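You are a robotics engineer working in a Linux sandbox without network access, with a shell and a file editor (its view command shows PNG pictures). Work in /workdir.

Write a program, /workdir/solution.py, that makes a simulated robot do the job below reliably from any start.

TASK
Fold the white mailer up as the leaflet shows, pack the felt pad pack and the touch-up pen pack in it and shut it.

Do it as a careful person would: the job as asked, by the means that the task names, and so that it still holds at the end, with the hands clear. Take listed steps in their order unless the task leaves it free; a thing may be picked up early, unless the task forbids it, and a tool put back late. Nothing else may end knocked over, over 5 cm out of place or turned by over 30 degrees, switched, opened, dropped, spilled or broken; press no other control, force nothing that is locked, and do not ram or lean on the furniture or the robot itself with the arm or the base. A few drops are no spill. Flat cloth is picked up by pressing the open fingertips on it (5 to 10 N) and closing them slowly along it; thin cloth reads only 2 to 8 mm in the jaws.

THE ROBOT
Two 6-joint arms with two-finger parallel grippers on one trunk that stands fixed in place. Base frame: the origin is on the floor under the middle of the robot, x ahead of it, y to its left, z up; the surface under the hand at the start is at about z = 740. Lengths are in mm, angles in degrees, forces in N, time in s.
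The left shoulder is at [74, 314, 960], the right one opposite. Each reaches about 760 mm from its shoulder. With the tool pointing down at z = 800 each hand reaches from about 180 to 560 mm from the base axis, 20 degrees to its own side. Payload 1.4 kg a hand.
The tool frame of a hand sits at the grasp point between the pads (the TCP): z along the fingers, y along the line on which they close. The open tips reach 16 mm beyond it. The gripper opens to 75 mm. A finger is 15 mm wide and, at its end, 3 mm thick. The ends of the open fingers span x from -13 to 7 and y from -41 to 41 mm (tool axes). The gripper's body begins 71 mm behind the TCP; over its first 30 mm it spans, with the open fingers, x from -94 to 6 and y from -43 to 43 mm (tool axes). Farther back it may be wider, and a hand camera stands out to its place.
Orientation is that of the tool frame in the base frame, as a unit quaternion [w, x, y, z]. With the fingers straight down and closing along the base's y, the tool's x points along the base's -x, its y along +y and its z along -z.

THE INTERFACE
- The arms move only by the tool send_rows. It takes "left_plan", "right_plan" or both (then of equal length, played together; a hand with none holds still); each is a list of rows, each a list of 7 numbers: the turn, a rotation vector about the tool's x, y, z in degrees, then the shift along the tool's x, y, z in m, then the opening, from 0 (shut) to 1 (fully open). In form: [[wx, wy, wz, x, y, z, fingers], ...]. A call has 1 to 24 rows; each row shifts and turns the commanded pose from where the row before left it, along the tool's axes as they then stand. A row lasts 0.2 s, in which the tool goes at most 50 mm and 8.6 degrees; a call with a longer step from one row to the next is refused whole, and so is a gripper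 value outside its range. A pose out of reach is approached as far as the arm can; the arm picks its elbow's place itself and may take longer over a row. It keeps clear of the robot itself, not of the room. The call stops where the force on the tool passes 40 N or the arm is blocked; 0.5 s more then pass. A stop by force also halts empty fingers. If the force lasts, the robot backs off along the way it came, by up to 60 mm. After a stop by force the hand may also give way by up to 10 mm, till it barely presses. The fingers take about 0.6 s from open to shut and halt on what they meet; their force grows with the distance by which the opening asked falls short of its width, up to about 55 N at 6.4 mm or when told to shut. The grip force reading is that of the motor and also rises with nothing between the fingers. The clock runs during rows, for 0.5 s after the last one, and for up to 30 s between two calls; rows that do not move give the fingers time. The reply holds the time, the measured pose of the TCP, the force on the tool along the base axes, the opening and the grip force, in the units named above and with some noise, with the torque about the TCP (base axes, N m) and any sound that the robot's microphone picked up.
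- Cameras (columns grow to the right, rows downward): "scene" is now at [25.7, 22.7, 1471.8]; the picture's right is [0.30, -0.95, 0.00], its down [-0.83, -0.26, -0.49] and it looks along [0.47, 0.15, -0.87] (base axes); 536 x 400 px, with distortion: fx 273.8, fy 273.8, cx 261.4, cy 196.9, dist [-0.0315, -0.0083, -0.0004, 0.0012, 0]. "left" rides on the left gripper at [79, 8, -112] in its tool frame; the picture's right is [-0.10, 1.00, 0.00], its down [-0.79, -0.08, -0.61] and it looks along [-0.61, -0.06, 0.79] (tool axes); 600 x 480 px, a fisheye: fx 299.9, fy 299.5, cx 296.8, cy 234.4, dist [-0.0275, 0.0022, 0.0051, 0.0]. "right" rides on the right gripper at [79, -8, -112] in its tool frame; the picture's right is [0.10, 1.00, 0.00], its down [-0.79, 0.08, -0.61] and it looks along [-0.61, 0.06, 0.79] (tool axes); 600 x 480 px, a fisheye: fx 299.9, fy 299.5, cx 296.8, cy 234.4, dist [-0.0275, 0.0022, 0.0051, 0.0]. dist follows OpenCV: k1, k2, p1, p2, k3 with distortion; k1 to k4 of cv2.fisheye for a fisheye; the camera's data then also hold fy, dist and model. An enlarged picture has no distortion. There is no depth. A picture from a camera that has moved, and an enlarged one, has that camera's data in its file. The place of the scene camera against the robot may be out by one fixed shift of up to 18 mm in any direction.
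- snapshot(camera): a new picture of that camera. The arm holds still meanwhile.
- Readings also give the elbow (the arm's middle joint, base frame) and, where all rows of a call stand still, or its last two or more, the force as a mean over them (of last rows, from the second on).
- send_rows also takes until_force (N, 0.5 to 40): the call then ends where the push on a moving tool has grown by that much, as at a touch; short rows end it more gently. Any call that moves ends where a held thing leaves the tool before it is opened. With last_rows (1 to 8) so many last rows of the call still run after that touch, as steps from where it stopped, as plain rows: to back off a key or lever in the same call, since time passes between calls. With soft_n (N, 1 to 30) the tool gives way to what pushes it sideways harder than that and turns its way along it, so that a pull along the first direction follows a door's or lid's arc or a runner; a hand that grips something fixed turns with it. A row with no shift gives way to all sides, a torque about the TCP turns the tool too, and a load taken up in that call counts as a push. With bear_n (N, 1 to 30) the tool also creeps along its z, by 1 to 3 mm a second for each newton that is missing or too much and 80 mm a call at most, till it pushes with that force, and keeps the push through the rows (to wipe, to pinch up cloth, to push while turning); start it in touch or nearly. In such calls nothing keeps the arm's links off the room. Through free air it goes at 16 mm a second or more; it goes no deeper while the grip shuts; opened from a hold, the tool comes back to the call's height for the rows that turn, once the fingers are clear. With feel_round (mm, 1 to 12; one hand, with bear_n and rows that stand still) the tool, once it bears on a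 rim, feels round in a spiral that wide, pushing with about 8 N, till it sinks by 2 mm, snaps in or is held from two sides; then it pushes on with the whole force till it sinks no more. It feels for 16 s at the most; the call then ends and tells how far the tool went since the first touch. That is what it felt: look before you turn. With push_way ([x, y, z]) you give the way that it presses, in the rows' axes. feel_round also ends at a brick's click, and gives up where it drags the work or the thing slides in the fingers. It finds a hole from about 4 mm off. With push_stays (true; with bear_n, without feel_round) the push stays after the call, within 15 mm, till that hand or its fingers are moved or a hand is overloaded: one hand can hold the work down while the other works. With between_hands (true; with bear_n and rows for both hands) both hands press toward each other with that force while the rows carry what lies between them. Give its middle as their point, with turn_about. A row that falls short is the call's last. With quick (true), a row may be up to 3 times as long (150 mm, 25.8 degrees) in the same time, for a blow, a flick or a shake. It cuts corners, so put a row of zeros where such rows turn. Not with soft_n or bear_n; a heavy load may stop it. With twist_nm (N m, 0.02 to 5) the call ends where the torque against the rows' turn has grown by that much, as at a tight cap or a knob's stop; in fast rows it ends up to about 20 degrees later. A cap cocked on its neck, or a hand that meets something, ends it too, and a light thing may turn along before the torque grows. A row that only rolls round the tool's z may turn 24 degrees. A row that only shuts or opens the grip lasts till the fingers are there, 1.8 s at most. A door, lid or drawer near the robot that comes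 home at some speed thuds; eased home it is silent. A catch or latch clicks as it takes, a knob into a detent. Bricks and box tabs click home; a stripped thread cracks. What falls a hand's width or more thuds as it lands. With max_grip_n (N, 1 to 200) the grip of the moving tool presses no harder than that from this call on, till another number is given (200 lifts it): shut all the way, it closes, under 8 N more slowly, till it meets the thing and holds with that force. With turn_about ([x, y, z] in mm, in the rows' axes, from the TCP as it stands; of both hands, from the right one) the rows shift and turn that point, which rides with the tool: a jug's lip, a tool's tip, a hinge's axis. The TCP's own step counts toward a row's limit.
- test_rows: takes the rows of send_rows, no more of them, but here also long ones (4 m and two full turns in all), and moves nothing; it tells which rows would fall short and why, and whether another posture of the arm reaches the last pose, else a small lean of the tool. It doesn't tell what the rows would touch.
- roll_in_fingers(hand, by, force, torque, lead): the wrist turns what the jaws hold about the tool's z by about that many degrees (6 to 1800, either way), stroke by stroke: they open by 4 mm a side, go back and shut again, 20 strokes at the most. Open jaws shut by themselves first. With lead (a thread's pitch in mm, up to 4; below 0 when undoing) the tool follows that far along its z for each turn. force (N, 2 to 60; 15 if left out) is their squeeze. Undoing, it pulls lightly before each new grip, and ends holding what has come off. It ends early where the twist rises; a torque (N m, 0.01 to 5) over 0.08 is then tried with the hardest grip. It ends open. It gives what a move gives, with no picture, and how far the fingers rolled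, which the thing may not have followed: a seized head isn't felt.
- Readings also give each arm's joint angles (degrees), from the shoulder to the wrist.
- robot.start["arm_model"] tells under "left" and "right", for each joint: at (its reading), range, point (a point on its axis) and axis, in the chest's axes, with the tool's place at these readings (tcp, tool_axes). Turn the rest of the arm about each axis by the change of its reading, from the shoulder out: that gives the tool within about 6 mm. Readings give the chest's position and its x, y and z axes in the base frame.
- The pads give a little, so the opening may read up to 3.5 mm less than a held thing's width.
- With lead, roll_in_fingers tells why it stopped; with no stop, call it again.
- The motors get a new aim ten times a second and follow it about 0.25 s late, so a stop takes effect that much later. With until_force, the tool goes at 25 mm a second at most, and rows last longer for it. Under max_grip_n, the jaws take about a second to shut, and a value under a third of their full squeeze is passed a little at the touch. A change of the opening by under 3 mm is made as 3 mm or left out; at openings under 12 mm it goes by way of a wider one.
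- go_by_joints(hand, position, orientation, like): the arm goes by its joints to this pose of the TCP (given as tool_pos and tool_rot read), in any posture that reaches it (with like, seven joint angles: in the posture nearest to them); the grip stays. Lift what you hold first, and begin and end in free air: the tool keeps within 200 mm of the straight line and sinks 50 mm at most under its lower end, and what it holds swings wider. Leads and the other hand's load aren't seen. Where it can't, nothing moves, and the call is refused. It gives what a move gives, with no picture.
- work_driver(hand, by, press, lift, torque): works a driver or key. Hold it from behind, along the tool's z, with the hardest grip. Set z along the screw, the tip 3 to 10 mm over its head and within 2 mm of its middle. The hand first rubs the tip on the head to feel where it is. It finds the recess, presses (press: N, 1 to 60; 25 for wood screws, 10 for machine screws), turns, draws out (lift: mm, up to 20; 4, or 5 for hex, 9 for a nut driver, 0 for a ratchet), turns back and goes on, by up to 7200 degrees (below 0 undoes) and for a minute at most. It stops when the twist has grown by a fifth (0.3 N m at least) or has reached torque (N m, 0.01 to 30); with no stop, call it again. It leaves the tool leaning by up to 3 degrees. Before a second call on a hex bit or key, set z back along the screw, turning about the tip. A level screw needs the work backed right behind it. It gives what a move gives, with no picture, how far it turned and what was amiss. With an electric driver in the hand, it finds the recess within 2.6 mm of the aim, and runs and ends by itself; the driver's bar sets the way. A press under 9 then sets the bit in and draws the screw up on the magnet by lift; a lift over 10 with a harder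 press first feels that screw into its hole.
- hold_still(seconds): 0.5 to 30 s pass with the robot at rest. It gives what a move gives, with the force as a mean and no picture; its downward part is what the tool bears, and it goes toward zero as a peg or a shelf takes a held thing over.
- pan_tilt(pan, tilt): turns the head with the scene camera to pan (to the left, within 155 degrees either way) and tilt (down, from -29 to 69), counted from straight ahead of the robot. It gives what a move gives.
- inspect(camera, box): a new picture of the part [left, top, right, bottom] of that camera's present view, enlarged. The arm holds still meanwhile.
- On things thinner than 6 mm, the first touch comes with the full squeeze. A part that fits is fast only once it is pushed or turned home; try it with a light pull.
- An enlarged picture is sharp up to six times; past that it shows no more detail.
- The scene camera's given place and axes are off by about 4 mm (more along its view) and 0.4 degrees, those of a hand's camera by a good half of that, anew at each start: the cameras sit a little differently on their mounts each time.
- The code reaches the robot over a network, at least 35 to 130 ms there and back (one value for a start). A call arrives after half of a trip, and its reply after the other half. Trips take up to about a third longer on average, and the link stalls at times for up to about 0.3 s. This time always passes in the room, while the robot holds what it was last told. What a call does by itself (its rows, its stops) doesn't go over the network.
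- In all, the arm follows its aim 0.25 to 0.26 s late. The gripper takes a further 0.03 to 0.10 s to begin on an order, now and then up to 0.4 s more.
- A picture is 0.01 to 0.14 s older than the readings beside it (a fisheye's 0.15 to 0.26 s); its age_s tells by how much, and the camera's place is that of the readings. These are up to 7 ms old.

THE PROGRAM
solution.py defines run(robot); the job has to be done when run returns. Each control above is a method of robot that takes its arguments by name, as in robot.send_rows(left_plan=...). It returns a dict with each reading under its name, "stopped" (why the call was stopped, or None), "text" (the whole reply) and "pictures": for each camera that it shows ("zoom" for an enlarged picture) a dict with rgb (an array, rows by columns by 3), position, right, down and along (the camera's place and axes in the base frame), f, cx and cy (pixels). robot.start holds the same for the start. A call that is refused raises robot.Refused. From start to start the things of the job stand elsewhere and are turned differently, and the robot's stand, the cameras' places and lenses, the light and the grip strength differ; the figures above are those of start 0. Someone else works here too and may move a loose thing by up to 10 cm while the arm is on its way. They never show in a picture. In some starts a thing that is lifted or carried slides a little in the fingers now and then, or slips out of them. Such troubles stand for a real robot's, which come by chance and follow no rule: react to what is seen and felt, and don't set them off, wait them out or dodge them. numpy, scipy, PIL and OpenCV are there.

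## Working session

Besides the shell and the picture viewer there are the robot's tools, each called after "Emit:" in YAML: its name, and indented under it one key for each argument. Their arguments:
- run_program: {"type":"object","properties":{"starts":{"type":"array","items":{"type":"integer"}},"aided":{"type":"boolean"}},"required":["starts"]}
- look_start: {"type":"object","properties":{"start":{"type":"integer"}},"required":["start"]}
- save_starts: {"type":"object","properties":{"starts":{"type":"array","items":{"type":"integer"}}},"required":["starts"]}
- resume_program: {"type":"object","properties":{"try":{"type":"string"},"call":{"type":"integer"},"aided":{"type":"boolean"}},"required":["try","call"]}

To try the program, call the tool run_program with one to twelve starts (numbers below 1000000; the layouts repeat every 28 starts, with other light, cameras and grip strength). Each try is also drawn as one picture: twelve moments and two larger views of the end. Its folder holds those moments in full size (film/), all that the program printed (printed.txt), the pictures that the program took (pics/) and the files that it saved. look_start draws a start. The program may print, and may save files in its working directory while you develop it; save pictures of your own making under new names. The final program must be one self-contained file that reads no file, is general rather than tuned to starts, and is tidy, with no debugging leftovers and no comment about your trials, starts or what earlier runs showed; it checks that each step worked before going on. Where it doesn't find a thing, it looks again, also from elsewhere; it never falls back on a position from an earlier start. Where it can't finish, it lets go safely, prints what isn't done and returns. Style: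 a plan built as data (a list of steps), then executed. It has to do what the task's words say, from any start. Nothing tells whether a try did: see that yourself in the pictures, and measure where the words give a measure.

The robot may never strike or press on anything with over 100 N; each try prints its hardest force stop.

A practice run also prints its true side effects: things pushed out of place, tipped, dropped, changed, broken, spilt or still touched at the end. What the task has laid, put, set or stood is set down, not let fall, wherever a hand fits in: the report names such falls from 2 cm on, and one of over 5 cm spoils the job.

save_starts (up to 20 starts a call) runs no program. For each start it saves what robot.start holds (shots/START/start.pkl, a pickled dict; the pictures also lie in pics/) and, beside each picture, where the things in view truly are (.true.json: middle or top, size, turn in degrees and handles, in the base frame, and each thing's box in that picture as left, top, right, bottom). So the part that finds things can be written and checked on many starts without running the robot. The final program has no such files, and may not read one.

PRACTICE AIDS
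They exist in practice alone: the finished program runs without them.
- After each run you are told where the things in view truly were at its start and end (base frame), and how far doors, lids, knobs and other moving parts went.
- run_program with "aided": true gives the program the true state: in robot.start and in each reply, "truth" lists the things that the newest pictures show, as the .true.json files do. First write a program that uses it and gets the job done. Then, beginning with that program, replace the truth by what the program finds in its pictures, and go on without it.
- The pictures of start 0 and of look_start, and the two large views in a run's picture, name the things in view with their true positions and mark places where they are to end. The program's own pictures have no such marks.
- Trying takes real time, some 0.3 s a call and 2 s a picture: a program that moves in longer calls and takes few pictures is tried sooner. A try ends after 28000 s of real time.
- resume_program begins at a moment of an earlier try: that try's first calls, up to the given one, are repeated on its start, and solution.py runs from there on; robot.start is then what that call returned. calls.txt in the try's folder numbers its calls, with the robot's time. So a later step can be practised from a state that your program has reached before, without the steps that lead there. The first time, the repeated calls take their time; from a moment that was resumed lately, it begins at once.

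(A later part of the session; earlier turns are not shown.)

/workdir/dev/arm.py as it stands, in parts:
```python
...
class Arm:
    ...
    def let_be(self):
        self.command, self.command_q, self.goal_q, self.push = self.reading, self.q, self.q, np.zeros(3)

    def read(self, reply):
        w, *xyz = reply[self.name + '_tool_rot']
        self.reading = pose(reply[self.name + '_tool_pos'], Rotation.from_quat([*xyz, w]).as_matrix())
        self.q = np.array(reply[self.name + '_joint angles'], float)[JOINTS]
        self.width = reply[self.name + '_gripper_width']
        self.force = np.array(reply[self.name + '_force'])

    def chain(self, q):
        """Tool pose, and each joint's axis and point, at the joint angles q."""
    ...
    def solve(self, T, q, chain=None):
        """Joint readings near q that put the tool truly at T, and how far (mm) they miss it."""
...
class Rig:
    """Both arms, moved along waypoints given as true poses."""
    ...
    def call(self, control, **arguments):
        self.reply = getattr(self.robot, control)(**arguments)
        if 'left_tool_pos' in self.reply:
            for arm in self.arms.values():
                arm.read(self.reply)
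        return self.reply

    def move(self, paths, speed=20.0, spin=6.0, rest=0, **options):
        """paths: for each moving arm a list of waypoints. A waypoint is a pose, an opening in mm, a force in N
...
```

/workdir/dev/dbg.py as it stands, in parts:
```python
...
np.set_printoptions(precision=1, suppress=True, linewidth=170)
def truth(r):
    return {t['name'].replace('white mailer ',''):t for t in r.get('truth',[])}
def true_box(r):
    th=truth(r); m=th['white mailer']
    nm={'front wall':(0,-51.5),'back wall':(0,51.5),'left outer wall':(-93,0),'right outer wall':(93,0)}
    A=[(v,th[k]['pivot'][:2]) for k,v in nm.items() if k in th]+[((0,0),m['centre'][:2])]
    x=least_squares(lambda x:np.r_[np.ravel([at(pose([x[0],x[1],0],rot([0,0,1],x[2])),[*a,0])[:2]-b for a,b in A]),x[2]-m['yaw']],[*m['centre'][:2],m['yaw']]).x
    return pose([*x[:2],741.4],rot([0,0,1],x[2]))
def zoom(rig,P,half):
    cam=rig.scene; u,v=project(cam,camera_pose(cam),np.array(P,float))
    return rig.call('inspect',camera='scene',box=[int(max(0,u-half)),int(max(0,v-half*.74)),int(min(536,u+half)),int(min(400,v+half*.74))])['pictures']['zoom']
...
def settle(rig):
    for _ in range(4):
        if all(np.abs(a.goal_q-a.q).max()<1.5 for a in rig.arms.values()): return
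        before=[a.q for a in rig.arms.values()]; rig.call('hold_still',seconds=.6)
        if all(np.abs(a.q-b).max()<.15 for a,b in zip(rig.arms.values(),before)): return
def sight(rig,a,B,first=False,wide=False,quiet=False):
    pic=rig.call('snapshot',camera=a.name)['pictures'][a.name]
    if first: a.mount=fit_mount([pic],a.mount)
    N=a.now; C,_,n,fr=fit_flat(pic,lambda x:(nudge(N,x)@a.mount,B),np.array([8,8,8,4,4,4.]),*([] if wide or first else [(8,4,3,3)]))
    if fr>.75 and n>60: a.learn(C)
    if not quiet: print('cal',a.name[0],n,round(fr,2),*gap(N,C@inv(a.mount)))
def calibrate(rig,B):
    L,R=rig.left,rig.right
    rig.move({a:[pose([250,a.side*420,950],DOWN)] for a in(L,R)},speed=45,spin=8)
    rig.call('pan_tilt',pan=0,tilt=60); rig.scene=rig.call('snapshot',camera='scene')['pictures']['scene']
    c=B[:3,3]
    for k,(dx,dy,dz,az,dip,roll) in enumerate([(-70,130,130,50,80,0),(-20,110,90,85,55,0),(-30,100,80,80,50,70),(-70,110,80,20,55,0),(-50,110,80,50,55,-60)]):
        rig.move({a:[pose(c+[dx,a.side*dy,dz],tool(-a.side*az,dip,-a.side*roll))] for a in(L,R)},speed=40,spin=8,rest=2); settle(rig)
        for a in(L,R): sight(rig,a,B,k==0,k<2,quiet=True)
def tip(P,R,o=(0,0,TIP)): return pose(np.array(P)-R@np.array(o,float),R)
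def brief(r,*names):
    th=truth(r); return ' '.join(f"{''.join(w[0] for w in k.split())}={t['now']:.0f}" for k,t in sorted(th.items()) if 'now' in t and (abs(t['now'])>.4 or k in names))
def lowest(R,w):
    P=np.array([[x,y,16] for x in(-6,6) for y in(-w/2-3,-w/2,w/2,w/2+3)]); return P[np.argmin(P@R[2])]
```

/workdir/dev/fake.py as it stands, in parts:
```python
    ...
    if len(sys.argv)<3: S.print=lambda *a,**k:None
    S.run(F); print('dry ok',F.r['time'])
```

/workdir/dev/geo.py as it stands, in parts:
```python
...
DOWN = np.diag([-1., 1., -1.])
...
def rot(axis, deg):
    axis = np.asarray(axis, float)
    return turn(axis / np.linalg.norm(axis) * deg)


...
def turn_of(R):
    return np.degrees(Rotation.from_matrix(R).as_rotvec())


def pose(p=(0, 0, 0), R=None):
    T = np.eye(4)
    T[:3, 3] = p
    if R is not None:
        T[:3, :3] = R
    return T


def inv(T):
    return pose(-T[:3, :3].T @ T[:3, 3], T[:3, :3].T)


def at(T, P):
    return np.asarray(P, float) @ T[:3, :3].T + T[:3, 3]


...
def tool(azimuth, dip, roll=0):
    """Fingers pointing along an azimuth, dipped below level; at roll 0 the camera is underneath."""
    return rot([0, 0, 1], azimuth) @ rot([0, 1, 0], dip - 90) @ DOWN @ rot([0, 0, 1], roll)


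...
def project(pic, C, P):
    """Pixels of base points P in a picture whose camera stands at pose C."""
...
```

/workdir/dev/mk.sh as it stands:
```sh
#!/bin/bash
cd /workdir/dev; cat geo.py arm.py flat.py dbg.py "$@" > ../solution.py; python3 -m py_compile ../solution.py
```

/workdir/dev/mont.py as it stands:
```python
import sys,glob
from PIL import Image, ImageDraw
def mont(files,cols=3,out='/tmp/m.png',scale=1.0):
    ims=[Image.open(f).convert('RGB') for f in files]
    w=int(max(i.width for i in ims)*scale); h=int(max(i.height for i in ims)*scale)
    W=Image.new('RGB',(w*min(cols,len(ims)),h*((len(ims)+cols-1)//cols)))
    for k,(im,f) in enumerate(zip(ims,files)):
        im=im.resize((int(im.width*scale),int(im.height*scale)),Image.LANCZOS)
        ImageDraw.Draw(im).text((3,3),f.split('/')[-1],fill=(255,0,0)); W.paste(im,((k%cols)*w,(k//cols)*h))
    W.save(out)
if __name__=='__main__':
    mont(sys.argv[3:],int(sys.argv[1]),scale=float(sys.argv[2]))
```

```bash
cd /workdir; ls runs/015_start6/pics | grep png | tail -5; python3 dev/mont.py 2 1 $(ls runs/015_start6/pics/*.png | tail -4)
```

```text
020_right.png
024_left.png
027_zoom.png
034_zoom.png
036_zoom.png
```

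View /tmp/m.png

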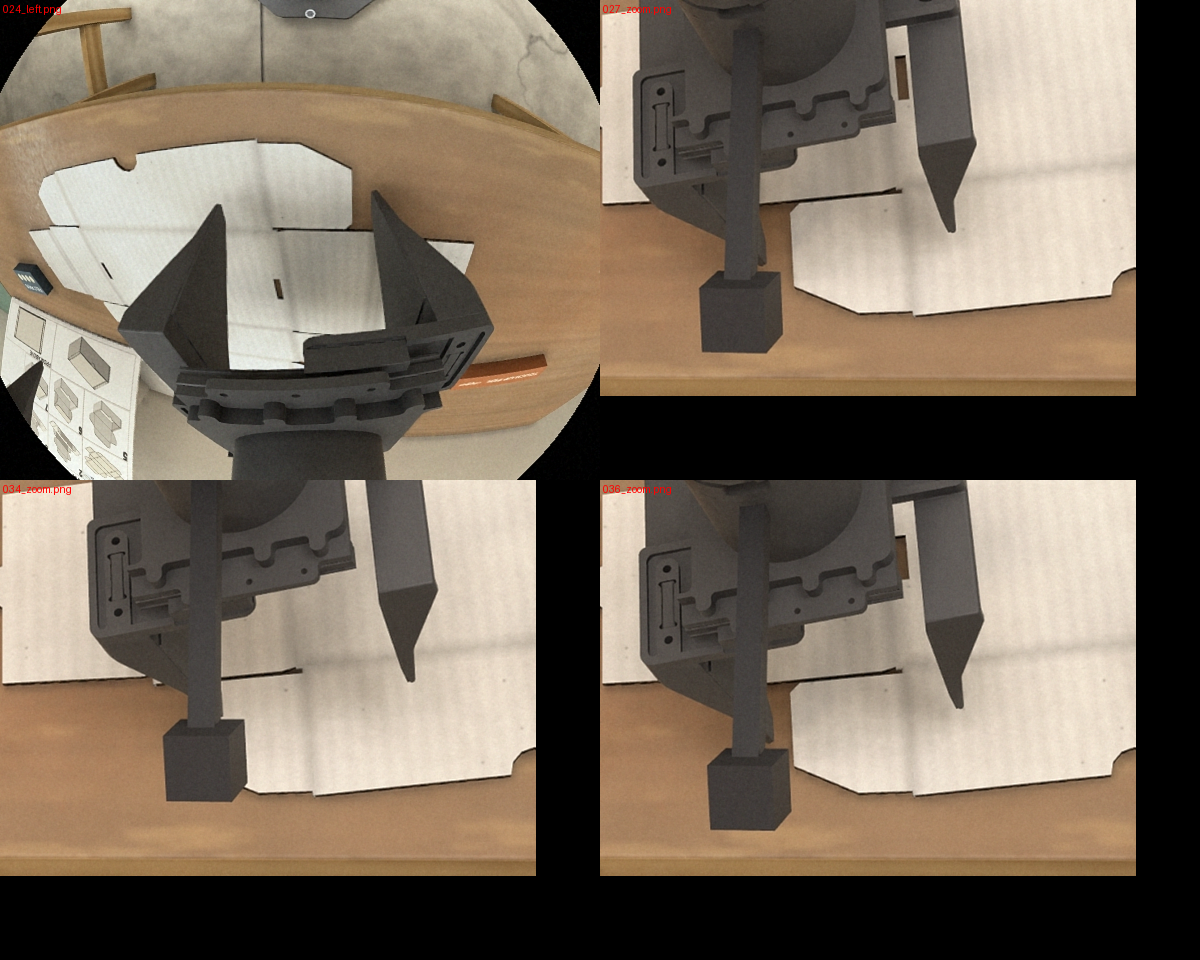

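```bash
cd /workdir/dev; cat >> dbg.py <<'E'
def handzoom(rig,a,P,half=30):
    pic=rig.robot.start['pictures'][a.name]; u,v=project(pic,a.mount,np.array(P,float))
    return rig.call('inspect',camera=a.name,box=[int(u-half),int(v-half*.8),int(u+half),int(v+half*.8)])['pictures']['zoom']
E
cat > e11.py <<'E'
def run(robot):
    rig=Rig(robot); L,R=rig.left,rig.right; B=true_box(robot.start); t0=time.time()
    calibrate(rig,B)
    Rb=B[:3,:3]; yaw=np.degrees(np.arctan2(Rb[1,1],Rb[0,1]))
    K='left front ear'; Y=-76
    RR=tool(yaw+90,55,0)
    rig.move({R:[pose(at(B,[150,0,120]),RR),(tip(at(B,[70,-70,30]),RR,(6,0,16)),0),tip(at(B,[70,-70,1.5]),RR,(6,0,16)),[0,0,-12]]},rest=2)
    for dip,f,down in ((85,3,2),(85,7,2),(60,3,2),(60,7,2),(35,3,2),(35,7,2)):
        RL=tool(yaw-90,dip,-90); o=lowest(RL,75)*[0,1,1]; t=3*np.sin(np.radians(dip))
        rig.move({L:[(tip(at(B,[-146,Y,50]),RL,o),75),tip(at(B,[-146,Y,6]),RL,o)]},rest=2); settle(rig); sight(rig,L,B,quiet=True)
        rig.move({L:[tip(at(B,[-142,Y,-1.4]),RL,o),[0,0,-down]]},speed=4,rest=2); s=f'{dip} {f} table {at(inv(B)@L.now,o)} {L.force}'
        F=Rb@[f,0,0]
        rig.move({L:[tip(at(B,[-136.6-t,Y,-1.4]),RL,o),list(F+[0,0,-down])]},speed=2,rest=2); 
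        s+=f' push {at(inv(B)@L.now,o)} {L.force}'; handzoom(rig,L,o); s+=brief(rig.reply)
        for h in (3,8):
            rig.move({L:[(tip(at(B,[-136.6-t,Y,-1.4+h]),RL,o),list(F))]},speed=3,rest=2); s+=f' | {at(inv(B)@L.now,o)} {brief(rig.reply)}'
            if h==3: handzoom(rig,L,o)
        print(s)
        rig.move({L:[(tip(at(B,[-150,Y,20]),RL,o),[0,0,0])]},speed=10)
E
./mk.sh e11.py; python3 fake.py 6
```

```text
dry ok 63.8
```

Emit:
run_program:
  starts: [6]
  aided: true

```text
start 6: the program ran to its end; ended at 87 s after 74 calls; force stops 0; side effects: ck box front is still touched; picture: runs/016_start6/film.png
truly, at the start (base frame, mm): white mailer middle [450.0, -18.0, 741.0], turned -83.0 degrees; felt pad pack middle [523.0, -311.0, 748.0], turned -80.0 degrees; white mailer inside top [454.0, -18.0, 743.0], turned -83.0 degrees; touch-up pen pack middle [541.0, 303.0, 748.0], turned -81.0 degrees; white mailer right front ear middle [385.0, -139.0, 741.0], turned to -0.0 degrees (shut 90.0, open 0.0); white mailer front wall middle [370.0, -28.0, 741.0], turned to 0.0 degrees (shut 90.0, open 0.0); white mailer right outer wall middle [464.0, -140.0, 741.0], turned to -0.0 degrees (shut 90.0, open 0.0); white mailer right wall top middle [468.0, -172.0, 741.0], turned to -0.0 degrees (shut 90.0, open 0.0); white mailer right inner wall middle [472.0, -203.0, 741.0], turned to -0.0 degrees (shut 90.0, open 0.0); white mailer left front ear middle [359.0, 84.0, 741.0], turned to -0.0 degrees (shut 90.0, open 0.0); white mailer right back ear middle [542.0, -121.0, 741.0], turned to 0.0 degrees (shut 90.0, open 0.0); white mailer back wall middle [530.0, -9.0, 741.0], turned to -0.0 degrees (shut 90.0, open 0.0);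 white mailer left outer wall middle [436.0, 103.0, 741.0], turned to -0.0 degrees (shut 90.0, open 0.0); white mailer left wall top middle [432.0, 135.0, 741.0], turned to -0.0 degrees (shut 90.0, open 0.0); white mailer left back ear middle [516.0, 102.0, 741.0], turned to 0.0 degrees (shut 90.0, open 0.0); white mailer right lid wing middle [621.0, -102.0, 741.0], turned to 0.0 degrees (shut 90.0, open 0.0)
truly, at the end (base frame, mm): white mailer middle [450.0, -18.0, 742.0], turned -83.0 degrees; felt pad pack middle [523.0, -311.0, 748.0], turned -80.0 degrees; white mailer inside top [454.0, -18.0, 743.0], turned -83.0 degrees; touch-up pen pack middle [541.0, 303.0, 748.0], turned -81.0 degrees; white mailer right front ear middle [385.0, -139.0, 742.0], turned to 0.0 degrees (shut 90.0, open 0.0); white mailer left front ear middle [359.0, 84.0, 742.0], turned to 0.2 degrees (shut 90.0, open 0.0); white mailer front wall middle [370.0, -28.0, 741.0], turned to -0.0 degrees (shut 90.0, open 0.0); white mailer right outer wall middle [464.0, -140.0, 742.0], turned to 0.0 degrees (shut 90.0, open 0.0); white mailer left wall top middle [432.0, 135.0, 742.0], turned to 0.0 degrees (shut 90.0, open 0.0); white mailer left outer wall middle [436.0, 103.0, 742.0], turned to -0.0 degrees (shut 90.0, open 0.0); white mailer right wall top middle [468.0, -172.0, 742.0], turned to -0.0 degrees (shut 90.0, open 0.0); white mailer left inner wall middle [429.0, 167.0, 742.0], turned to 0.0 degrees (shut 90.0, open 0.0); white mailer right inner wall middle [472.0, -204.0, 742.0], turned to -0.0 degrees (shut 90.0, open 0.0); white mailer right back ear middle [542.0, -121.0, 742.0], turned to 0.0 degrees (shut 90.0, open 0.0); white mailer left back ear middle [516.0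, 102.0, 742.0], turned to -0.0 degrees (shut 90.0, open 0.0); white mailer back wall middle [530.0, -9.0, 742.0], turned to -0.0 degrees (shut 90.0, open 0.0)
truly, parts that move: white mailer right front ear turns from 90 (shut) to 0 (open) degrees: -0 at the start, -0 to -0 on the way, 0 at the end; white mailer front wall turns from 90 (shut) to 0 (open) degrees: 0 at the start, 0 to 0 on the way, -0 at the end; white mailer right outer wall turns from 90 (shut) to 0 (open) degrees: -0 at the start, -0 to -0 on the way, 0 at the end; white mailer right wall top turns from 90 (shut) to 0 (open) degrees: -0 at the start, -0 to -0 on the way, -0 at the end; white mailer right inner wall turns from 90 (shut) to 0 (open) degrees: -0 at the start, -0 to -0 on the way, -0 at the end; white mailer left front ear turns from 90 (shut) to 0 (open) degrees: -0 at the start, -0 to 10.2 on the way, 0.2 at the end; white mailer right back ear turns from 90 (shut) to 0 (open) degrees: 0 at the start, 0 to 0 on the way, 0 at the end; white mailer back wall turns from 90 (shut) to 0 (open) degrees: -0 at the start, -0 to -0 on the way, -0 at the end
85 3 table [-142.5  -76.    -2.1] [0.3 0.1 1. ] push [-136.9  -75.5   -1.2] [-1.1  2.3  0.8]lfe=1 | [-136.8  -75.3    0.8] lfe=3 | [-136.5  -75.4    5.6] lfe=9
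85 7 table [-142.2  -75.6   -2.4] [-0.6  1.4  0.5] push [-135.8  -76.1   -1.5] [-1.5  6.6  0.3]lfe=1 | [-135.7  -76.     1.6] lfe=4 | [-135.6  -75.9    6.5] lfe=10
60 3 table [-143.1  -75.7   -2.7] [-1.1  1.4  3. ] push [-137.   -75.1   -1.5] [-1.2  1.5  0.4] | [-132.2  -74.7    3.6]  | [-132.1  -74.3    7.4] 
60 7 table [-143.7  -76.5   -2.7] [0.3 1.4 1. ] push [-136.3  -76.5   -0.7] [-1.   5.4  0.3] | [-123.2  -72.5    7.3]  | [-122.5  -72.2   11.9] 
35 3 table [-142.3  -76.4   -1.8] [1.1 1.5 1.3] push [-137.3  -77.2   -1.6] [-0.9  0.   0.7] | [-134.8  -76.7    3.1]  | [-135.1  -76.2    8.2] 
35 7 table [-142.4  -77.6   -1.9] [1.4 2.8 2.7] push [-135.5  -77.4   -0.6] [1.  4.2 1.9] | [-131.8  -77.2    6.3]  | [-130.6  -76.5   11.1]
```

```bash
cd /workdir; python3 dev/mont.py 4 0.5 $(ls runs/016_start6/pics/*zoom.png)
```

```text
(no output)
```

View /tmp/m.png

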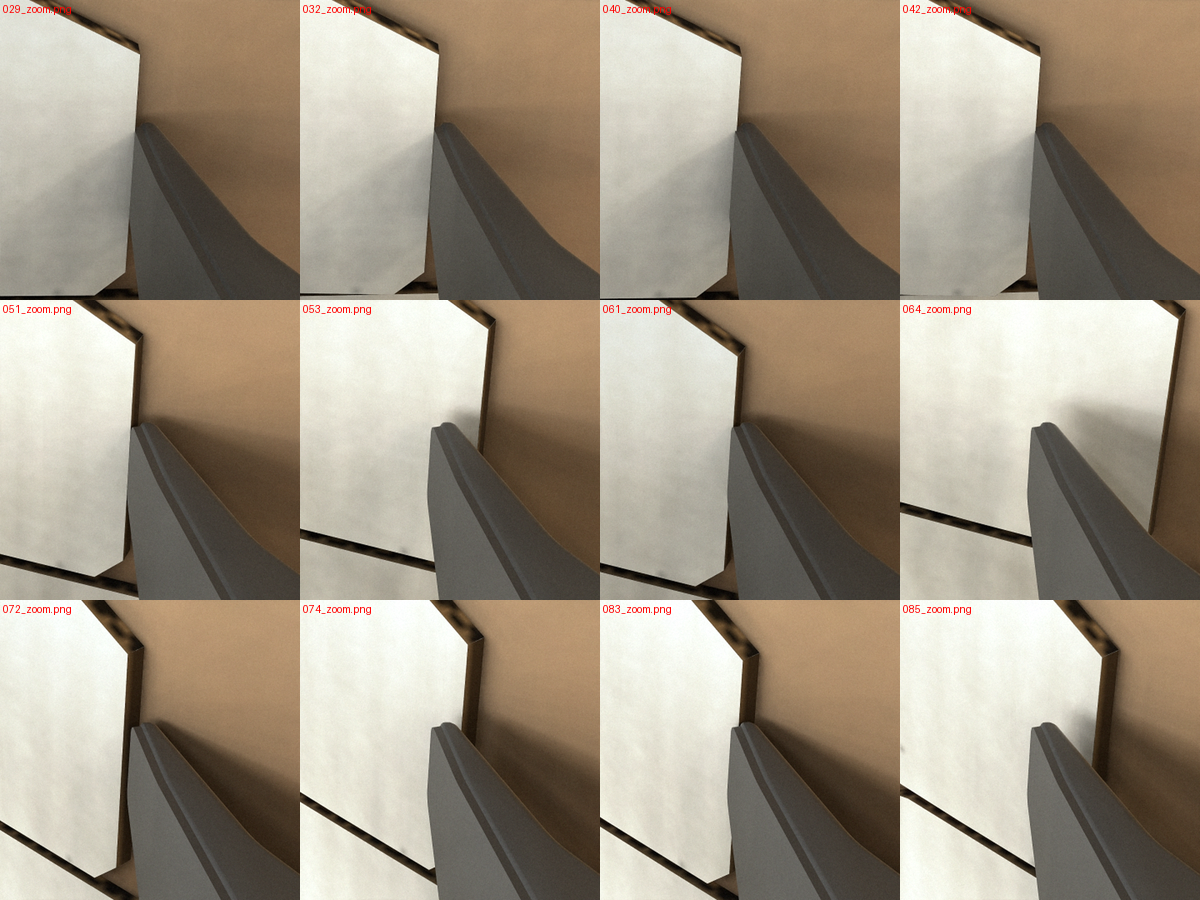

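```bash
cd /workdir/dev
cat > e12.py <<'E'
def run(robot):
    rig=Rig(robot); L,R=rig.left,rig.right; B=true_box(robot.start); t0=time.time()
    calibrate(rig,B)
    Rb=B[:3,:3]; yaw=np.degrees(np.arctan2(Rb[1,1],Rb[0,1]))
    K='left front ear'; Y=-76
    def look(tag):
        zoom(rig,at(B,[-90,-70,20]),40); print(tag,brief(rig.reply))
    def arc(a,r,off=0):
        a=np.radians(a); return at(B,[-89.5-r*np.cos(a)-off*np.sin(a),Y,r*np.sin(a)-off*np.cos(a)])
    RR=tool(yaw+90,55,0)
    rig.move({R:[pose(at(B,[150,0,120]),RR),(tip(at(B,[80,-70,30]),RR,(6,0,16)),0),tip(at(B,[80,-70,1.5]),RR,(6,0,16)),[0,0,-12]]},rest=2)
    RL=tool(yaw-90,85.5,-90); o=lowest(RL,75)*[0,1,1]; F=Rb@[5,0,0]
    rig.move({L:[(tip(at(B,[-146,Y,50]),RL,o),75),tip(at(B,[-146,Y,6]),RL,o)]},rest=2); settle(rig); sight(rig,L,B,quiet=True)
    rig.move({L:[tip(at(B,[-142,Y,-1.4]),RL,o),[0,0,-2.5]]},speed=4,rest=2); look('x')
    rig.move({L:[tip(at(B,[-139.6,Y,-1.4]),RL,o),list(F+[0,0,-2.5])]},speed=2,rest=2)
    for aa in ((10,20),(30,),(45,)):
        rig.move({L:[(tip(arc(a,47)-Rb@[3,0,1.4+a*.15],RL,o),list(F*max(0,1-a/55))) for a in aa]},speed=4,rest=2); print('   ',aa,at(inv(B)@L.now,o),L.force,brief(rig.reply))
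    rig.move({L:[(tip(at(B,[-144,Y,10]),RL,o),[0,0,0])]},speed=6,rest=2); look('off')
    rig.call('hold_still',seconds=5); print(brief(rig.reply))
    if truth(rig.reply)[K]['now']<5: return
    rig.move({L:[tip(at(B,[-144,Y,2]),RL,o)]},speed=6)
    RL=tool(yaw-90,60,-90)
    for top in (60,90,105,120,140,160,175):
        now=truth(rig.reply)[K]['now']
        a0=max(now-25,10)
        rig.move({L:[tip(arc(a,35,4),RL,o) for a in np.arange(a0,top+1,5)]},speed=5,rest=2); look(f'top {top} {L.force}')
        rig.move({L:[tip(arc(a,35,4),RL,o) for a in np.arange(top,max(top-90,9),-5)]},speed=5,rest=2); s='  off '+brief(rig.reply)
        rig.call('hold_still',seconds=8); print(s,' later',brief(rig.reply))
E
./mk.sh e12.py; python3 fake.py 6
```

```text
dry ok 22.9
```

Emit:
run_program:
  starts: [6]
  aided: true

```text
start 6: the program ran to its end; ended at 46 s after 31 calls; force stops 0; side effects: ck box front is still touched; picture: runs/017_start6/film.png
truly, at the start (base frame, mm): white mailer middle [450.0, -18.0, 741.0], turned -83.0 degrees; felt pad pack middle [523.0, -311.0, 748.0], turned -80.0 degrees; white mailer inside top [454.0, -18.0, 743.0], turned -83.0 degrees; touch-up pen pack middle [541.0, 303.0, 748.0], turned -81.0 degrees; white mailer right front ear middle [385.0, -139.0, 741.0], turned to -0.0 degrees (shut 90.0, open 0.0); white mailer front wall middle [370.0, -28.0, 741.0], turned to 0.0 degrees (shut 90.0, open 0.0); white mailer right outer wall middle [464.0, -140.0, 741.0], turned to -0.0 degrees (shut 90.0, open 0.0); white mailer right wall top middle [468.0, -172.0, 741.0], turned to -0.0 degrees (shut 90.0, open 0.0); white mailer right inner wall middle [472.0, -203.0, 741.0], turned to -0.0 degrees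 (shut 90.0, open 0.0); white mailer left front ear middle [359.0, 84.0, 741.0], turned to -0.0 degrees (shut 90.0, open 0.0); white mailer right back ear middle [542.0, -121.0, 741.0], turned to 0.0 degrees (shut 90.0, open 0.0); white mailer back wall middle [530.0, -9.0, 741.0], turned to -0.0 degrees (shut 90.0, open 0.0); white mailer left outer wall middle [436.0, 103.0, 741.0], turned to -0.0 degrees (shut 90.0, open 0.0); white mailer left wall top middle [432.0, 135.0, 741.0], turned to -0.0 degrees (shut 90.0, open 0.0); white mailer left back ear middle [516.0, 102.0, 741.0], turned to 0.0 degrees (shut 90.0, open 0.0); white mailer right lid wing middle [621.0, -102.0, 741.0], turned to 0.0 degrees (shut 90.0, open 0.0)
truly, at the end (base frame, mm): white mailer middle [450.0, -19.0, 742.0], turned -83.0 degrees; felt pad pack middle [523.0, -311.0, 748.0], turned -80.0 degrees; white mailer inside top [454.0, -18.0, 743.0], turned -83.0 degrees; touch-up pen pack middle [541.0, 303.0, 748.0], turned -81.0 degrees; white mailer left front ear middle [359.0, 84.0, 743.0], turned to 2.9 degrees (shut 90.0, open 0.0); white mailer right front ear middle [385.0, -139.0, 742.0], turned to 0.1 degrees (shut 90.0, open 0.0); white mailer right outer wall middle [464.0, -140.0, 742.0], turned to 0.1 degrees (shut 90.0, open 0.0); white mailer left outer wall middle [436.0, 103.0, 742.0], turned to -0.0 degrees (shut 90.0, open 0.0); white mailer front wall middle [371.0, -28.0, 742.0], turned to -0.0 degrees (shut 90.0, open 0.0); white mailer left wall top middle [433.0, 135.0, 742.0], turned to -0.0 degrees (shut 90.0, open 0.0); white mailer right wall top middle [468.0, -172.0, 742.0], turned to -0.0 degrees (shut 90.0, open 0.0); white mailer left inner wall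 middle [429.0, 166.0, 742.0], turned to -0.0 degrees (shut 90.0, open 0.0); white mailer right inner wall middle [472.0, -204.0, 742.0], turned to -0.0 degrees (shut 90.0, open 0.0); white mailer right back ear middle [542.0, -121.0, 742.0], turned to 0.1 degrees (shut 90.0, open 0.0); white mailer left back ear middle [516.0, 102.0, 742.0], turned to -0.0 degrees (shut 90.0, open 0.0); white mailer back wall middle [530.0, -9.0, 742.0], turned to -0.0 degrees (shut 90.0, open 0.0)
truly, parts that move: white mailer right front ear turns from 90 (shut) to 0 (open) degrees: -0 at the start, -0 to 0.1 on the way, 0.1 at the end; white mailer front wall turns from 90 (shut) to 0 (open) degrees: 0 at the start, 0 to 0 on the way, -0 at the end; white mailer right outer wall turns from 90 (shut) to 0 (open) degrees: -0 at the start, -0 to 0.1 on the way, 0.1 at the end; white mailer right wall top turns from 90 (shut) to 0 (open) degrees: -0 at the start, -0 to -0 on the way, -0 at the end; white mailer right inner wall turns from 90 (shut) to 0 (open) degrees: -0 at the start, -0 to -0 on the way, -0 at the end; white mailer left front ear turns from 90 (shut) to 0 (open) degrees: -0 at the start, -0 to 13.5 on the way, 2.9 at the end; white mailer right back ear turns from 90 (shut) to 0 (open) degrees: 0 at the start, 0 to 0.1 on the way, 0.1 at the end; white mailer back wall turns from 90 (shut) to 0 (open) degrees: -0 at the start, -0 to -0 on the way, -0 at the end
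x 
    (10, 20) [-135.4  -75.3    9.6] [ 0.8  3.3 -1.6] lfe=14
    (30,) [-125.6  -74.2   17.2] [-2.   2.   0.3] lfe=3
    (45,) [-121.7  -74.8   24.8] [-0.8  0.9 -0.2] lfe=3
off lfe=3
lfe=3
```

```bash
cd /workdir/dev
cat >> dbg.py <<'E'
def servo(rig,a,T,o=(0,0,16),n=4,tol=1.0,limit=20,**kw):
    rig.move({a:[T]},rest=2,**kw)
    for _ in range(n):
        e=at(T,o)-at(a.now,o)
        if np.linalg.norm(e)<tol: break
        Tq,ax,pt=a.chain(a.q); J=np.radians(np.cross(ax,at(Tq,o)-pt)).T
        Cm=J@np.diag(1/a.STIFFNESS)@J.T*57.3/1000
        f=a.push+.9*np.linalg.solve(Cm+.25*np.eye(3),e); f*=min(1,limit/np.linalg.norm(f))
        rig.move({a:[list(f)]},rest=2)
    return at(T,o)-at(a.now,o)
E
cat > e13.py <<'E'
def run(robot):
    rig=Rig(robot); L,R=rig.left,rig.right; B=true_box(robot.start); t0=time.time()
    calibrate(rig,B)
    Rb=B[:3,:3]; yaw=np.degrees(np.arctan2(Rb[1,1],Rb[0,1])); K='front wall'
    def look(tag):
        zoom(rig,at(B,[0,0,20]),75); print(tag,brief(rig.reply),truth(rig.reply)['white mailer']['centre'])
    RR=tool(yaw+90,50,0); oR=(6,0,16)
    RL=rot(Rb[:,0],4)@tool(yaw-90,70,0); o=lowest(RL,75); X=-30; F=Rb@[0,6,0]
    def arc(a,r,off=0,y=-51.5):
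        a=np.radians(a); return at(B,[X,y-r*np.cos(a)-off*np.sin(a),r*np.sin(a)-off*np.cos(a)])
    rig.move({R:[pose(at(B,[150,80,120]),RR)],L:[(tip(at(B,[X,-120,90]),RL,o),75),tip(at(B,[X,-119,8]),RL,o)]},rest=2); settle(rig); sight(rig,L,B)
    rig.move({R:[(tip(at(B,[0,95,30]),RR,oR),0),tip(at(B,[0,95,1.5]),RR,oR),[0,0,-16]]},rest=2)
    rig.move({L:[tip(at(B,[X,-116,-1.4]),RL,o),[0,0,-2.5]]},speed=4,rest=1)
    rig.move({L:[tip(at(B,[X,-112.4,-1.4]),RL,o),list(F+[0,0,-2.5])]},speed=2,rest=2); look('pushed'); handzoom(rig,L,o); look('')
    for aa in ((2,),(5,),(10,),(15,20),(25,30),(35,40)):
        rig.move({L:[(tip(arc(a,161,0,51.5)-Rb@[0,3,1.4+a*.15],RL,o),list(F)) for a in aa]},speed=4,rest=2); print('   ',aa,at(inv(B)@L.now,o),L.force,brief(rig.reply))
    rig.move({L:[[0,0,0],pose(-Rb[:,1]*45)@L.goal]},speed=6,rest=2); look('off')
    th=truth(rig.reply).get('back wall',{'now':0})['now']
    if th<8: return
    RL=rot(Rb[:,0],62)@tool(yaw-90,55,0); o=np.array([0,-37.5,16])
    rig.move({R:[[0,0,0],tip(at(B,[20,95,60]),RR,oR)],L:[tip(at(B,[X,-130,60]),RL,o),tip(at(B,[X,-125,20]),RL,o),tip(arc(25,42),RL,o)]},rest=2); look('under')
    def fl(a,off): 
        a=np.radians(a); return at(B,[30,51.5-65*np.cos(a)+off*np.sin(a),65*np.sin(a)+off*np.cos(a)])
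    rig.move({R:[tip(fl(th,25),RR,oR)]+[tip(fl(a,1.5),RR,oR) for a in np.linspace(th,0,5)]+[[0,0,-20]]},speed=6,rest=2); look('down')
    B=true_box(rig.reply); Rb=B[:3,:3]
    for top in (45,70,90,100,110,125):
        now=truth(rig.reply)[K]['now']
        def P(a): return tip(arc(a,42,1.5),rot(Rb[:,0],np.interp(a,[25,100],[66,20]))@tool(yaw-90,55,0),o)
        rig.move({L:[P(a) for a in np.arange(now,top,8)]+[P(top)]},speed=5)
        e=servo(rig,L,P(top),o); look(f'top {top} {L.force} {L.push} {e}')
        rig.move({L:[[0,0,0],P(max(top-35,20))]},speed=5,rest=2); s='  off '+brief(rig.reply)
        rig.call('hold_still',seconds=5); print(s,' later',brief(rig.reply))
E
./mk.sh e13.py; sed -i 's/^def truth(r):/def truth(r):/' dbg.py; cat > /tmp/patch.py <<'E'
E
python3 - <<'E'
import sys; sys.argv=['fake','6']
src=open('/workdir/dev/fake.py').read().replace("S.run(F)","\n    for t in F.start['truth']:\n        if 'now' in t: t['now']=30\n    S.run(F)")
exec(src)
E
```

```text
dry ok 90.49999999999999
```

Emit:
run_program:
  starts: [6]
  aided: true

```text
start 6: the program ran to its end; ended at 46 s after 34 calls; force stops 0; side effects: ck box back is still touched; picture: runs/018_start6/film.png
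truly, at the start (base frame, mm): white mailer middle [450.0, -18.0, 741.0], turned -83.0 degrees; felt pad pack middle [523.0, -311.0, 748.0], turned -80.0 degrees; white mailer inside top [454.0, -18.0, 743.0], turned -83.0 degrees; touch-up pen pack middle [541.0, 303.0, 748.0], turned -81.0 degrees; white mailer right front ear middle [385.0, -139.0, 741.0], turned to -0.0 degrees (shut 90.0, open 0.0); white mailer front wall middle [370.0, -28.0, 741.0], turned to 0.0 degrees (shut 90.0, open 0.0); white mailer right outer wall middle [464.0, -140.0, 741.0], turned to -0.0 degrees (shut 90.0, open 0.0); white mailer right wall top middle [468.0, -172.0, 741.0], turned to -0.0 degrees (shut 90.0, open 0.0); white mailer right inner wall middle [472.0, -203.0, 741.0], turned to -0.0 degrees (shut 90.0, open 0.0); white mailer left front ear middle [359.0, 84.0, 741.0], turned to -0.0 degrees (shut 90.0, open 0.0); white mailer right back ear middle [542.0, -121.0, 741.0], turned to 0.0 degrees (shut 90.0, open 0.0); white mailer back wall middle [530.0, -9.0, 741.0], turned to -0.0 degrees (shut 90.0, open 0.0); white mailer left outer wall middle [436.0, 103.0, 741.0], turned to -0.0 degrees (shut 90.0, open 0.0); white mailer left wall top middle [432.0, 135.0, 741.0], turned to -0.0 degrees (shut 90.0, open 0.0); white mailer left back ear middle [516.0, 102.0, 741.0], turned to 0.0 degrees (shut 90.0, open 0.0); white mailer right lid wing middle [621.0, -102.0, 741.0], turned to 0.0 degrees (shut 90.0, open 0.0)
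truly, at the end (base frame, mm): white mailer middle [450.0, -18.0, 749.0], turned -83.0 degrees; felt pad pack middle [523.0, -311.0, 748.0], turned -80.0 degrees; white mailer inside top [455.0, -18.0, 750.0], turned -83.0 degrees; touch-up pen pack middle [541.0, 303.0, 748.0], turned -81.0 degrees; white mailer back wall middle [530.0, -9.0, 742.0], turned to 7.8 degrees (shut 90.0, open 0.0); white mailer lid middle [608.0, 0.0, 742.0], turned to 0.5 degrees (shut 90.0, open 0.0); white mailer front wall middle [372.0, -28.0, 760.0], turned to 0.5 degrees (shut 90.0, open 0.0); white mailer right back ear middle [541.0, -121.0, 742.0], turned to 0.0 degrees (shut 90.0, open 0.0); white mailer right lid wing middle [621.0, -102.0, 742.0], turned to 0.1 degrees (shut 90.0, open 0.0); white mailer left back ear middle [515.0, 102.0, 742.0], turned to 0.0 degrees (shut 90.0, open 0.0); white mailer left front ear middle [360.0, 84.0, 760.0], turned to -0.0 degrees (shut 90.0, open 0.0); white mailer left lid wing middle [597.0, 102.0, 742.0], turned to 0.1 degrees (shut 90.0, open 0.0); white mailer tuck flap middle [683.0, 9.0, 742.0], turned to -0.0 degrees (shut 90.0, open 0.0); white mailer right outer wall middle [465.0, -140.0, 749.0], turned to 0.4 degrees (shut 90.0, open 0.0); white mailer left outer wall middle [436.0, 103.0, 749.0], turned to 0.4 degrees (shut 90.0, open 0.0); white mailer right wall top middle [468.0, -172.0, 749.0], turned to -0.0 degrees (shut 90.0, open 0.0)
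truly, parts that move: white mailer right front ear turns from 90 (shut) to 0 (open) degrees: -0 at the start, -0 to -0 on the way, -0 at the end; white mailer front wall turns from 90 (shut) to 0 (open) degrees: 0 at the start, 0 to 5.7 on the way, 0.5 at the end; white mailer right outer wall turns from 90 (shut) to 0 (open) degrees: -0 at the start, -0 to 0.4 on the way, 0.4 at the end; white mailer right wall top turns from 90 (shut) to 0 (open) degrees: -0 at the start, -0 to -0 on the way, -0 at the end; white mailer right inner wall turns from 90 (shut) to 0 (open) degrees: -0 at the start, -0 to -0 on the way, -0 at the end; white mailer left front ear turns from 90 (shut) to 0 (open) degrees: -0 at the start, -0 to -0 on the way, -0 at the end; white mailer right back ear turns from 90 (shut) to 0 (open) degrees: 0 at the start, 0 to 0 on the way, 0 at the end; white mailer back wall turns from 90 (shut) to 0 (open) degrees: -0 at the start, -0 to 35.8 on the way, 7.8 at the end
cal l 252 0.98 [-0.9  2.  -2.2] [ 0.4 -0.   0.1]
pushed  [450.0, -18.0, 742.0]
  [450.0, -18.0, 742.0]
    (2,) [ -32.  -108.6    2.5] [-4.6 -0.2 -0.4] bw=2
    (5,) [ -32.3 -108.2   10.5] [-5.1  0.  -1.6] bw=4 fw=1
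    (10,) [ -32.4 -106.5   23. ] [-4.4  0.  -1.7] bw=8 fw=2
    (15, 20) [ -32.8 -100.3   49.3] [-3.8  0.3 -1. ] bw=16 fw=6
    (25, 30) [-32.9 -89.8  73.9] [-4.3  0.8 -1.3] bw=25 fw=6 l=0
    (35, 40) [-33.  -74.   97.8] [-5.8  1.3  1.4] bw=36 fw=6 l=0
off bw=8 fw=0 l=0 [450.0, -18.0, 749.0]
```

```bash
cd /workdir/dev; python3 - <<'E'
s=open('e13.py').read()
s=s.replace("for aa in ((2,),(5,),(10,),(15,20),(25,30),(35,40)):","for aa in ((2,5,10,15,20,25,30,35,40,45,50),):")
s=s.replace("if th<8: return","if th<5: return")
s=s.replace("tip(at(B,[X,-125,20]),RL,o),tip(arc(25,42),RL,o)]","tip(at(B,[X,-125,10]),RL,o),tip(arc(12,42),RL,o)]")
s=s.replace("for top in (45,70,90,100,110,125):","for top in (25,45,70,90,105,120,140):").replace("P(max(top-35,20))","*[P(a) for a in np.linspace(top,max(top-60,8),6)]").replace("[66,20])","[66,10])")
s=s.replace("now=truth(rig.reply)[K]['now']","now=max(truth(rig.reply)[K]['now']-10,12)")
s=s.replace("    rig.move({R:[[0,0,0],tip(at(B,[20,95,60])","    rig.move({L:[tip(at(B,[X,-150,80]),RL,o)]})\n    rig.move({R:[[0,0,0],tip(at(B,[20,95,60])")
open('e13.py','w').write(s)
s=open('fake.py').read()
s=s.replace("    S.run(F)","    for t in F.start['truth']:\n        if 'now' in t: t['now']=30\n    S.run(F)")
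open('fake.py','w').write(s)
E
./mk.sh e13.py; python3 fake.py 6
```

```text
dry ok 106.49999999999996
```

Emit:
run_program:
  starts: [6]
  aided: true

```text
start 6: the program ran to its end; ended at 207 s after 103 calls; force stops 0; side effects: ck box is still touched; ck box back is still touched; picture: runs/019_start6/film.png
truly, at the start (base frame, mm): white mailer middle [450.0, -18.0, 741.0], turned -83.0 degrees; felt pad pack middle [523.0, -311.0, 748.0], turned -80.0 degrees; white mailer inside top [454.0, -18.0, 743.0], turned -83.0 degrees; touch-up pen pack middle [541.0, 303.0, 748.0], turned -81.0 degrees; white mailer right front ear middle [385.0, -139.0, 741.0], turned to -0.0 degrees (shut 90.0, open 0.0); white mailer front wall middle [370.0, -28.0, 741.0], turned to 0.0 degrees (shut 90.0, open 0.0); white mailer right outer wall middle [464.0, -140.0, 741.0], turned to -0.0 degrees (shut 90.0, open 0.0); white mailer right wall top middle [468.0, -172.0, 741.0], turned to -0.0 degrees (shut 90.0, open 0.0); white mailer right inner wall middle [472.0, -203.0, 741.0], turned to -0.0 degrees (shut 90.0, open 0.0); white mailer left front ear middle [359.0, 84.0, 741.0], turned to -0.0 degrees (shut 90.0, open 0.0); white mailer right back ear middle [542.0, -121.0, 741.0], turned to 0.0 degrees (shut 90.0, open 0.0); white mailer back wall middle [530.0, -9.0, 741.0], turned to -0.0 degrees (shut 90.0, open 0.0); white mailer left outer wall middle [436.0, 103.0, 741.0], turned to -0.0 degrees (shut 90.0, open 0.0); white mailer left wall top middle [432.0, 135.0, 741.0], turned to -0.0 degrees (shut 90.0, open 0.0); white mailer left back ear middle [516.0, 102.0, 741.0], turned to 0.0 degrees (shut 90.0, open 0.0); white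 mailer right lid wing middle [621.0, -102.0, 741.0], turned to 0.0 degrees (shut 90.0, open 0.0)
truly, at the end (base frame, mm): white mailer middle [438.0, -12.0, 751.0], turned -84.0 degrees; felt pad pack middle [523.0, -311.0, 748.0], turned -80.0 degrees; white mailer inside top [442.0, -12.0, 751.0], turned -84.0 degrees; touch-up pen pack middle [541.0, 303.0, 748.0], turned -81.0 degrees; white mailer back wall middle [517.0, -4.0, 742.0], turned to 10.8 degrees (shut 90.0, open 0.0); white mailer front wall middle [360.0, -20.0, 765.0], turned to 0.5 degrees (shut 90.0, open 0.0); white mailer lid middle [596.0, 4.0, 742.0], turned to -0.1 degrees (shut 90.0, open 0.0); white mailer right back ear middle [527.0, -116.0, 742.0], turned to 0.1 degrees (shut 90.0, open 0.0); white mailer left back ear middle [505.0, 107.0, 742.0], turned to 0.1 degrees (shut 90.0, open 0.0); white mailer left front ear middle [349.0, 92.0, 765.0], turned to -0.0 degrees (shut 90.0, open 0.0); white mailer right outer wall middle [451.0, -134.0, 752.0], turned to 2.2 degrees (shut 90.0, open 0.0); white mailer left outer wall middle [426.0, 109.0, 752.0], turned to 2.2 degrees (shut 90.0, open 0.0); white mailer right lid wing middle [607.0, -99.0, 742.0], turned to 0.1 degrees (shut 90.0, open 0.0); white mailer left lid wing middle [586.0, 106.0, 742.0], turned to 0.0 degrees (shut 90.0, open 0.0); white mailer right wall top middle [454.0, -166.0, 753.0], turned to -0.0 degrees (shut 90.0, open 0.0); white mailer left wall top middle [423.0, 142.0, 753.0], turned to -0.0 degrees (shut 90.0, open 0.0)
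truly, parts that move: white mailer right front ear turns from 90 (shut) to 0 (open) degrees: -0 at the start, -0 to -0 on the way, -0 at the end; white mailer front wall turns from 90 (shut) to 0 (open) degrees: 0 at the start, 0 to 5.7 on the way, 0.5 at the end; white mailer right outer wall turns from 90 (shut) to 0 (open) degrees: -0 at the start, -0 to 2.2 on the way, 2.2 at the end; white mailer right wall top turns from 90 (shut) to 0 (open) degrees: -0 at the start, -0 to -0 on the way, -0 at the end; white mailer right inner wall turns from 90 (shut) to 0 (open) degrees: -0 at the start, -0 to -0 on the way, -0 at the end; white mailer left front ear turns from 90 (shut) to 0 (open) degrees: -0 at the start, -0 to -0 on the way, -0 at the end; white mailer right back ear turns from 90 (shut) to 0 (open) degrees: 0 at the start, 0 to 0.1 on the way, 0.1 at the end; white mailer back wall turns from 90 (shut) to 0 (open) degrees: -0 at the start, -0 to 38.4 on the way, 10.8 at the end
cal l 247 0.98 [-0.5  1.8 -2.2] [0.5 0.  0.1]
pushed  [450.0, -18.0, 742.0]
  [450.0, -18.0, 742.0]
    (2, 5, 10, 15, 20, 25, 30, 35, 40, 45, 50) [-33.5 -69.5 103.2] [-7.7  0.9  2.3] bw=38 fw=6 l=0
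off bw=9 fw=1 l=0 [451.0, -18.0, 750.0]
under bw=9 fw=1 l=0 [451.0, -18.0, 750.0]
down bw=10 fw=0 [437.0, -12.0, 741.0]
top 25 [-0.1 -0.2  0.8] [ 15.5  -4.9 -11.7] [ 41.4  13.2 -20.7] bw=10 fw=0 [437.0, -12.0, 741.0]
  off bw=10 fw=0  later bw=10 fw=0
top 45 [0.  0.9 0.9] [ 12.4  -6.  -14.5] [ 43.5  14.6 -30.2] bw=10 fw=0 [437.0, -12.0, 741.0]
  off bw=10 fw=0  later bw=10 fw=0
top 70 [-0.2  1.1 -0.2] [  9.4  -6.2 -16.5] [ 42.7  13.4 -33.6] bw=10 fw=0 [437.0, -12.0, 741.0]
  off bw=10 fw=0  later bw=10 fw=0
top 90 [-0.6  1.5  0.2] [  7.2  -5.7 -17.8] [ 38.9  11.8 -32.7] bw=10 fw=0 [437.0, -12.0, 741.0]
  off bw=10 fw=0  later bw=10 fw=0
top 105 [0.9 0.6 0.7] [  6.4  -5.2 -18.2] [ 34.8  11.2 -30.8] bw=10 fw=0 [437.0, -12.0, 741.0]
  off bw=10 fw=0  later bw=10 fw=0
top 120 [-2.5  2.1  0.4] [  6.6  -5.1 -18.2] [ 36.3  10.9 -30.8] bw=10 fw=0 [437.0, -12.0, 741.0]
  off bw=10 fw=0  later bw=10 fw=0
top 140 [-7.5 -0.7  3.6] [  7.5  -4.2 -18.1] [ 51.5  13.6 -31.6] bw=11 fw=0 low=2 row=2 [438.0, -12.0, 751.0]
  off bw=11 fw=0 low=2 row=2  later bw=11 fw=0 low=2 row=2
```

```bash
cd /workdir/dev; cat > e14.py <<'E'
def run(robot):
    rig=Rig(robot); L,R=rig.left,rig.right
    rig.move({a:[pose([250,a.side*420,950],DOWN)] for a in(L,R)},speed=45,spin=8)
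    RL=rot([0,-1,0],62)@tool(-90,55,0)
    rig.move({L:[pose([420,50,850],RL)]},speed=45,spin=8)
    def test(a,T):
        s=inv(a.command)@T
        return robot.test_rows(**{a.name+'_plan':[[*map(float,turn_of(s[:3,:3])),*map(float,s[:3,3]/1000),1.0]]})
    r=test(L,pose([270,0,850],RL)); print(r.keys()); print(r['text'])
    print(test(L,pose([400,0,850],RL))['text'])
    rig.move({L:[pose([270,0,850],RL)]},speed=20,rest=2); print(rig.reply['text']); print(rig.reply.keys()); print(L.command[:3,3])
    rig.call('send_rows',left_plan=[[0,0,0,0,0,0,1]]*3); print(L.reading[:3,3])
    rig.move({L:[pose([420,50,850],RL)]},speed=20,rest=2); print(L.reading[:3,3],L.command[:3,3])
    print(test(L,pose([900,0,850],RL))['text'])
    L.let_be()
    rig.move({R:[pose([420,-150,850],tool(90,50,0))]},speed=45,spin=8)
    print(test(R,pose([420,100,850],tool(90,50,0)))['text'])
E
./mk.sh e14.py
```

```text
(no output)
```

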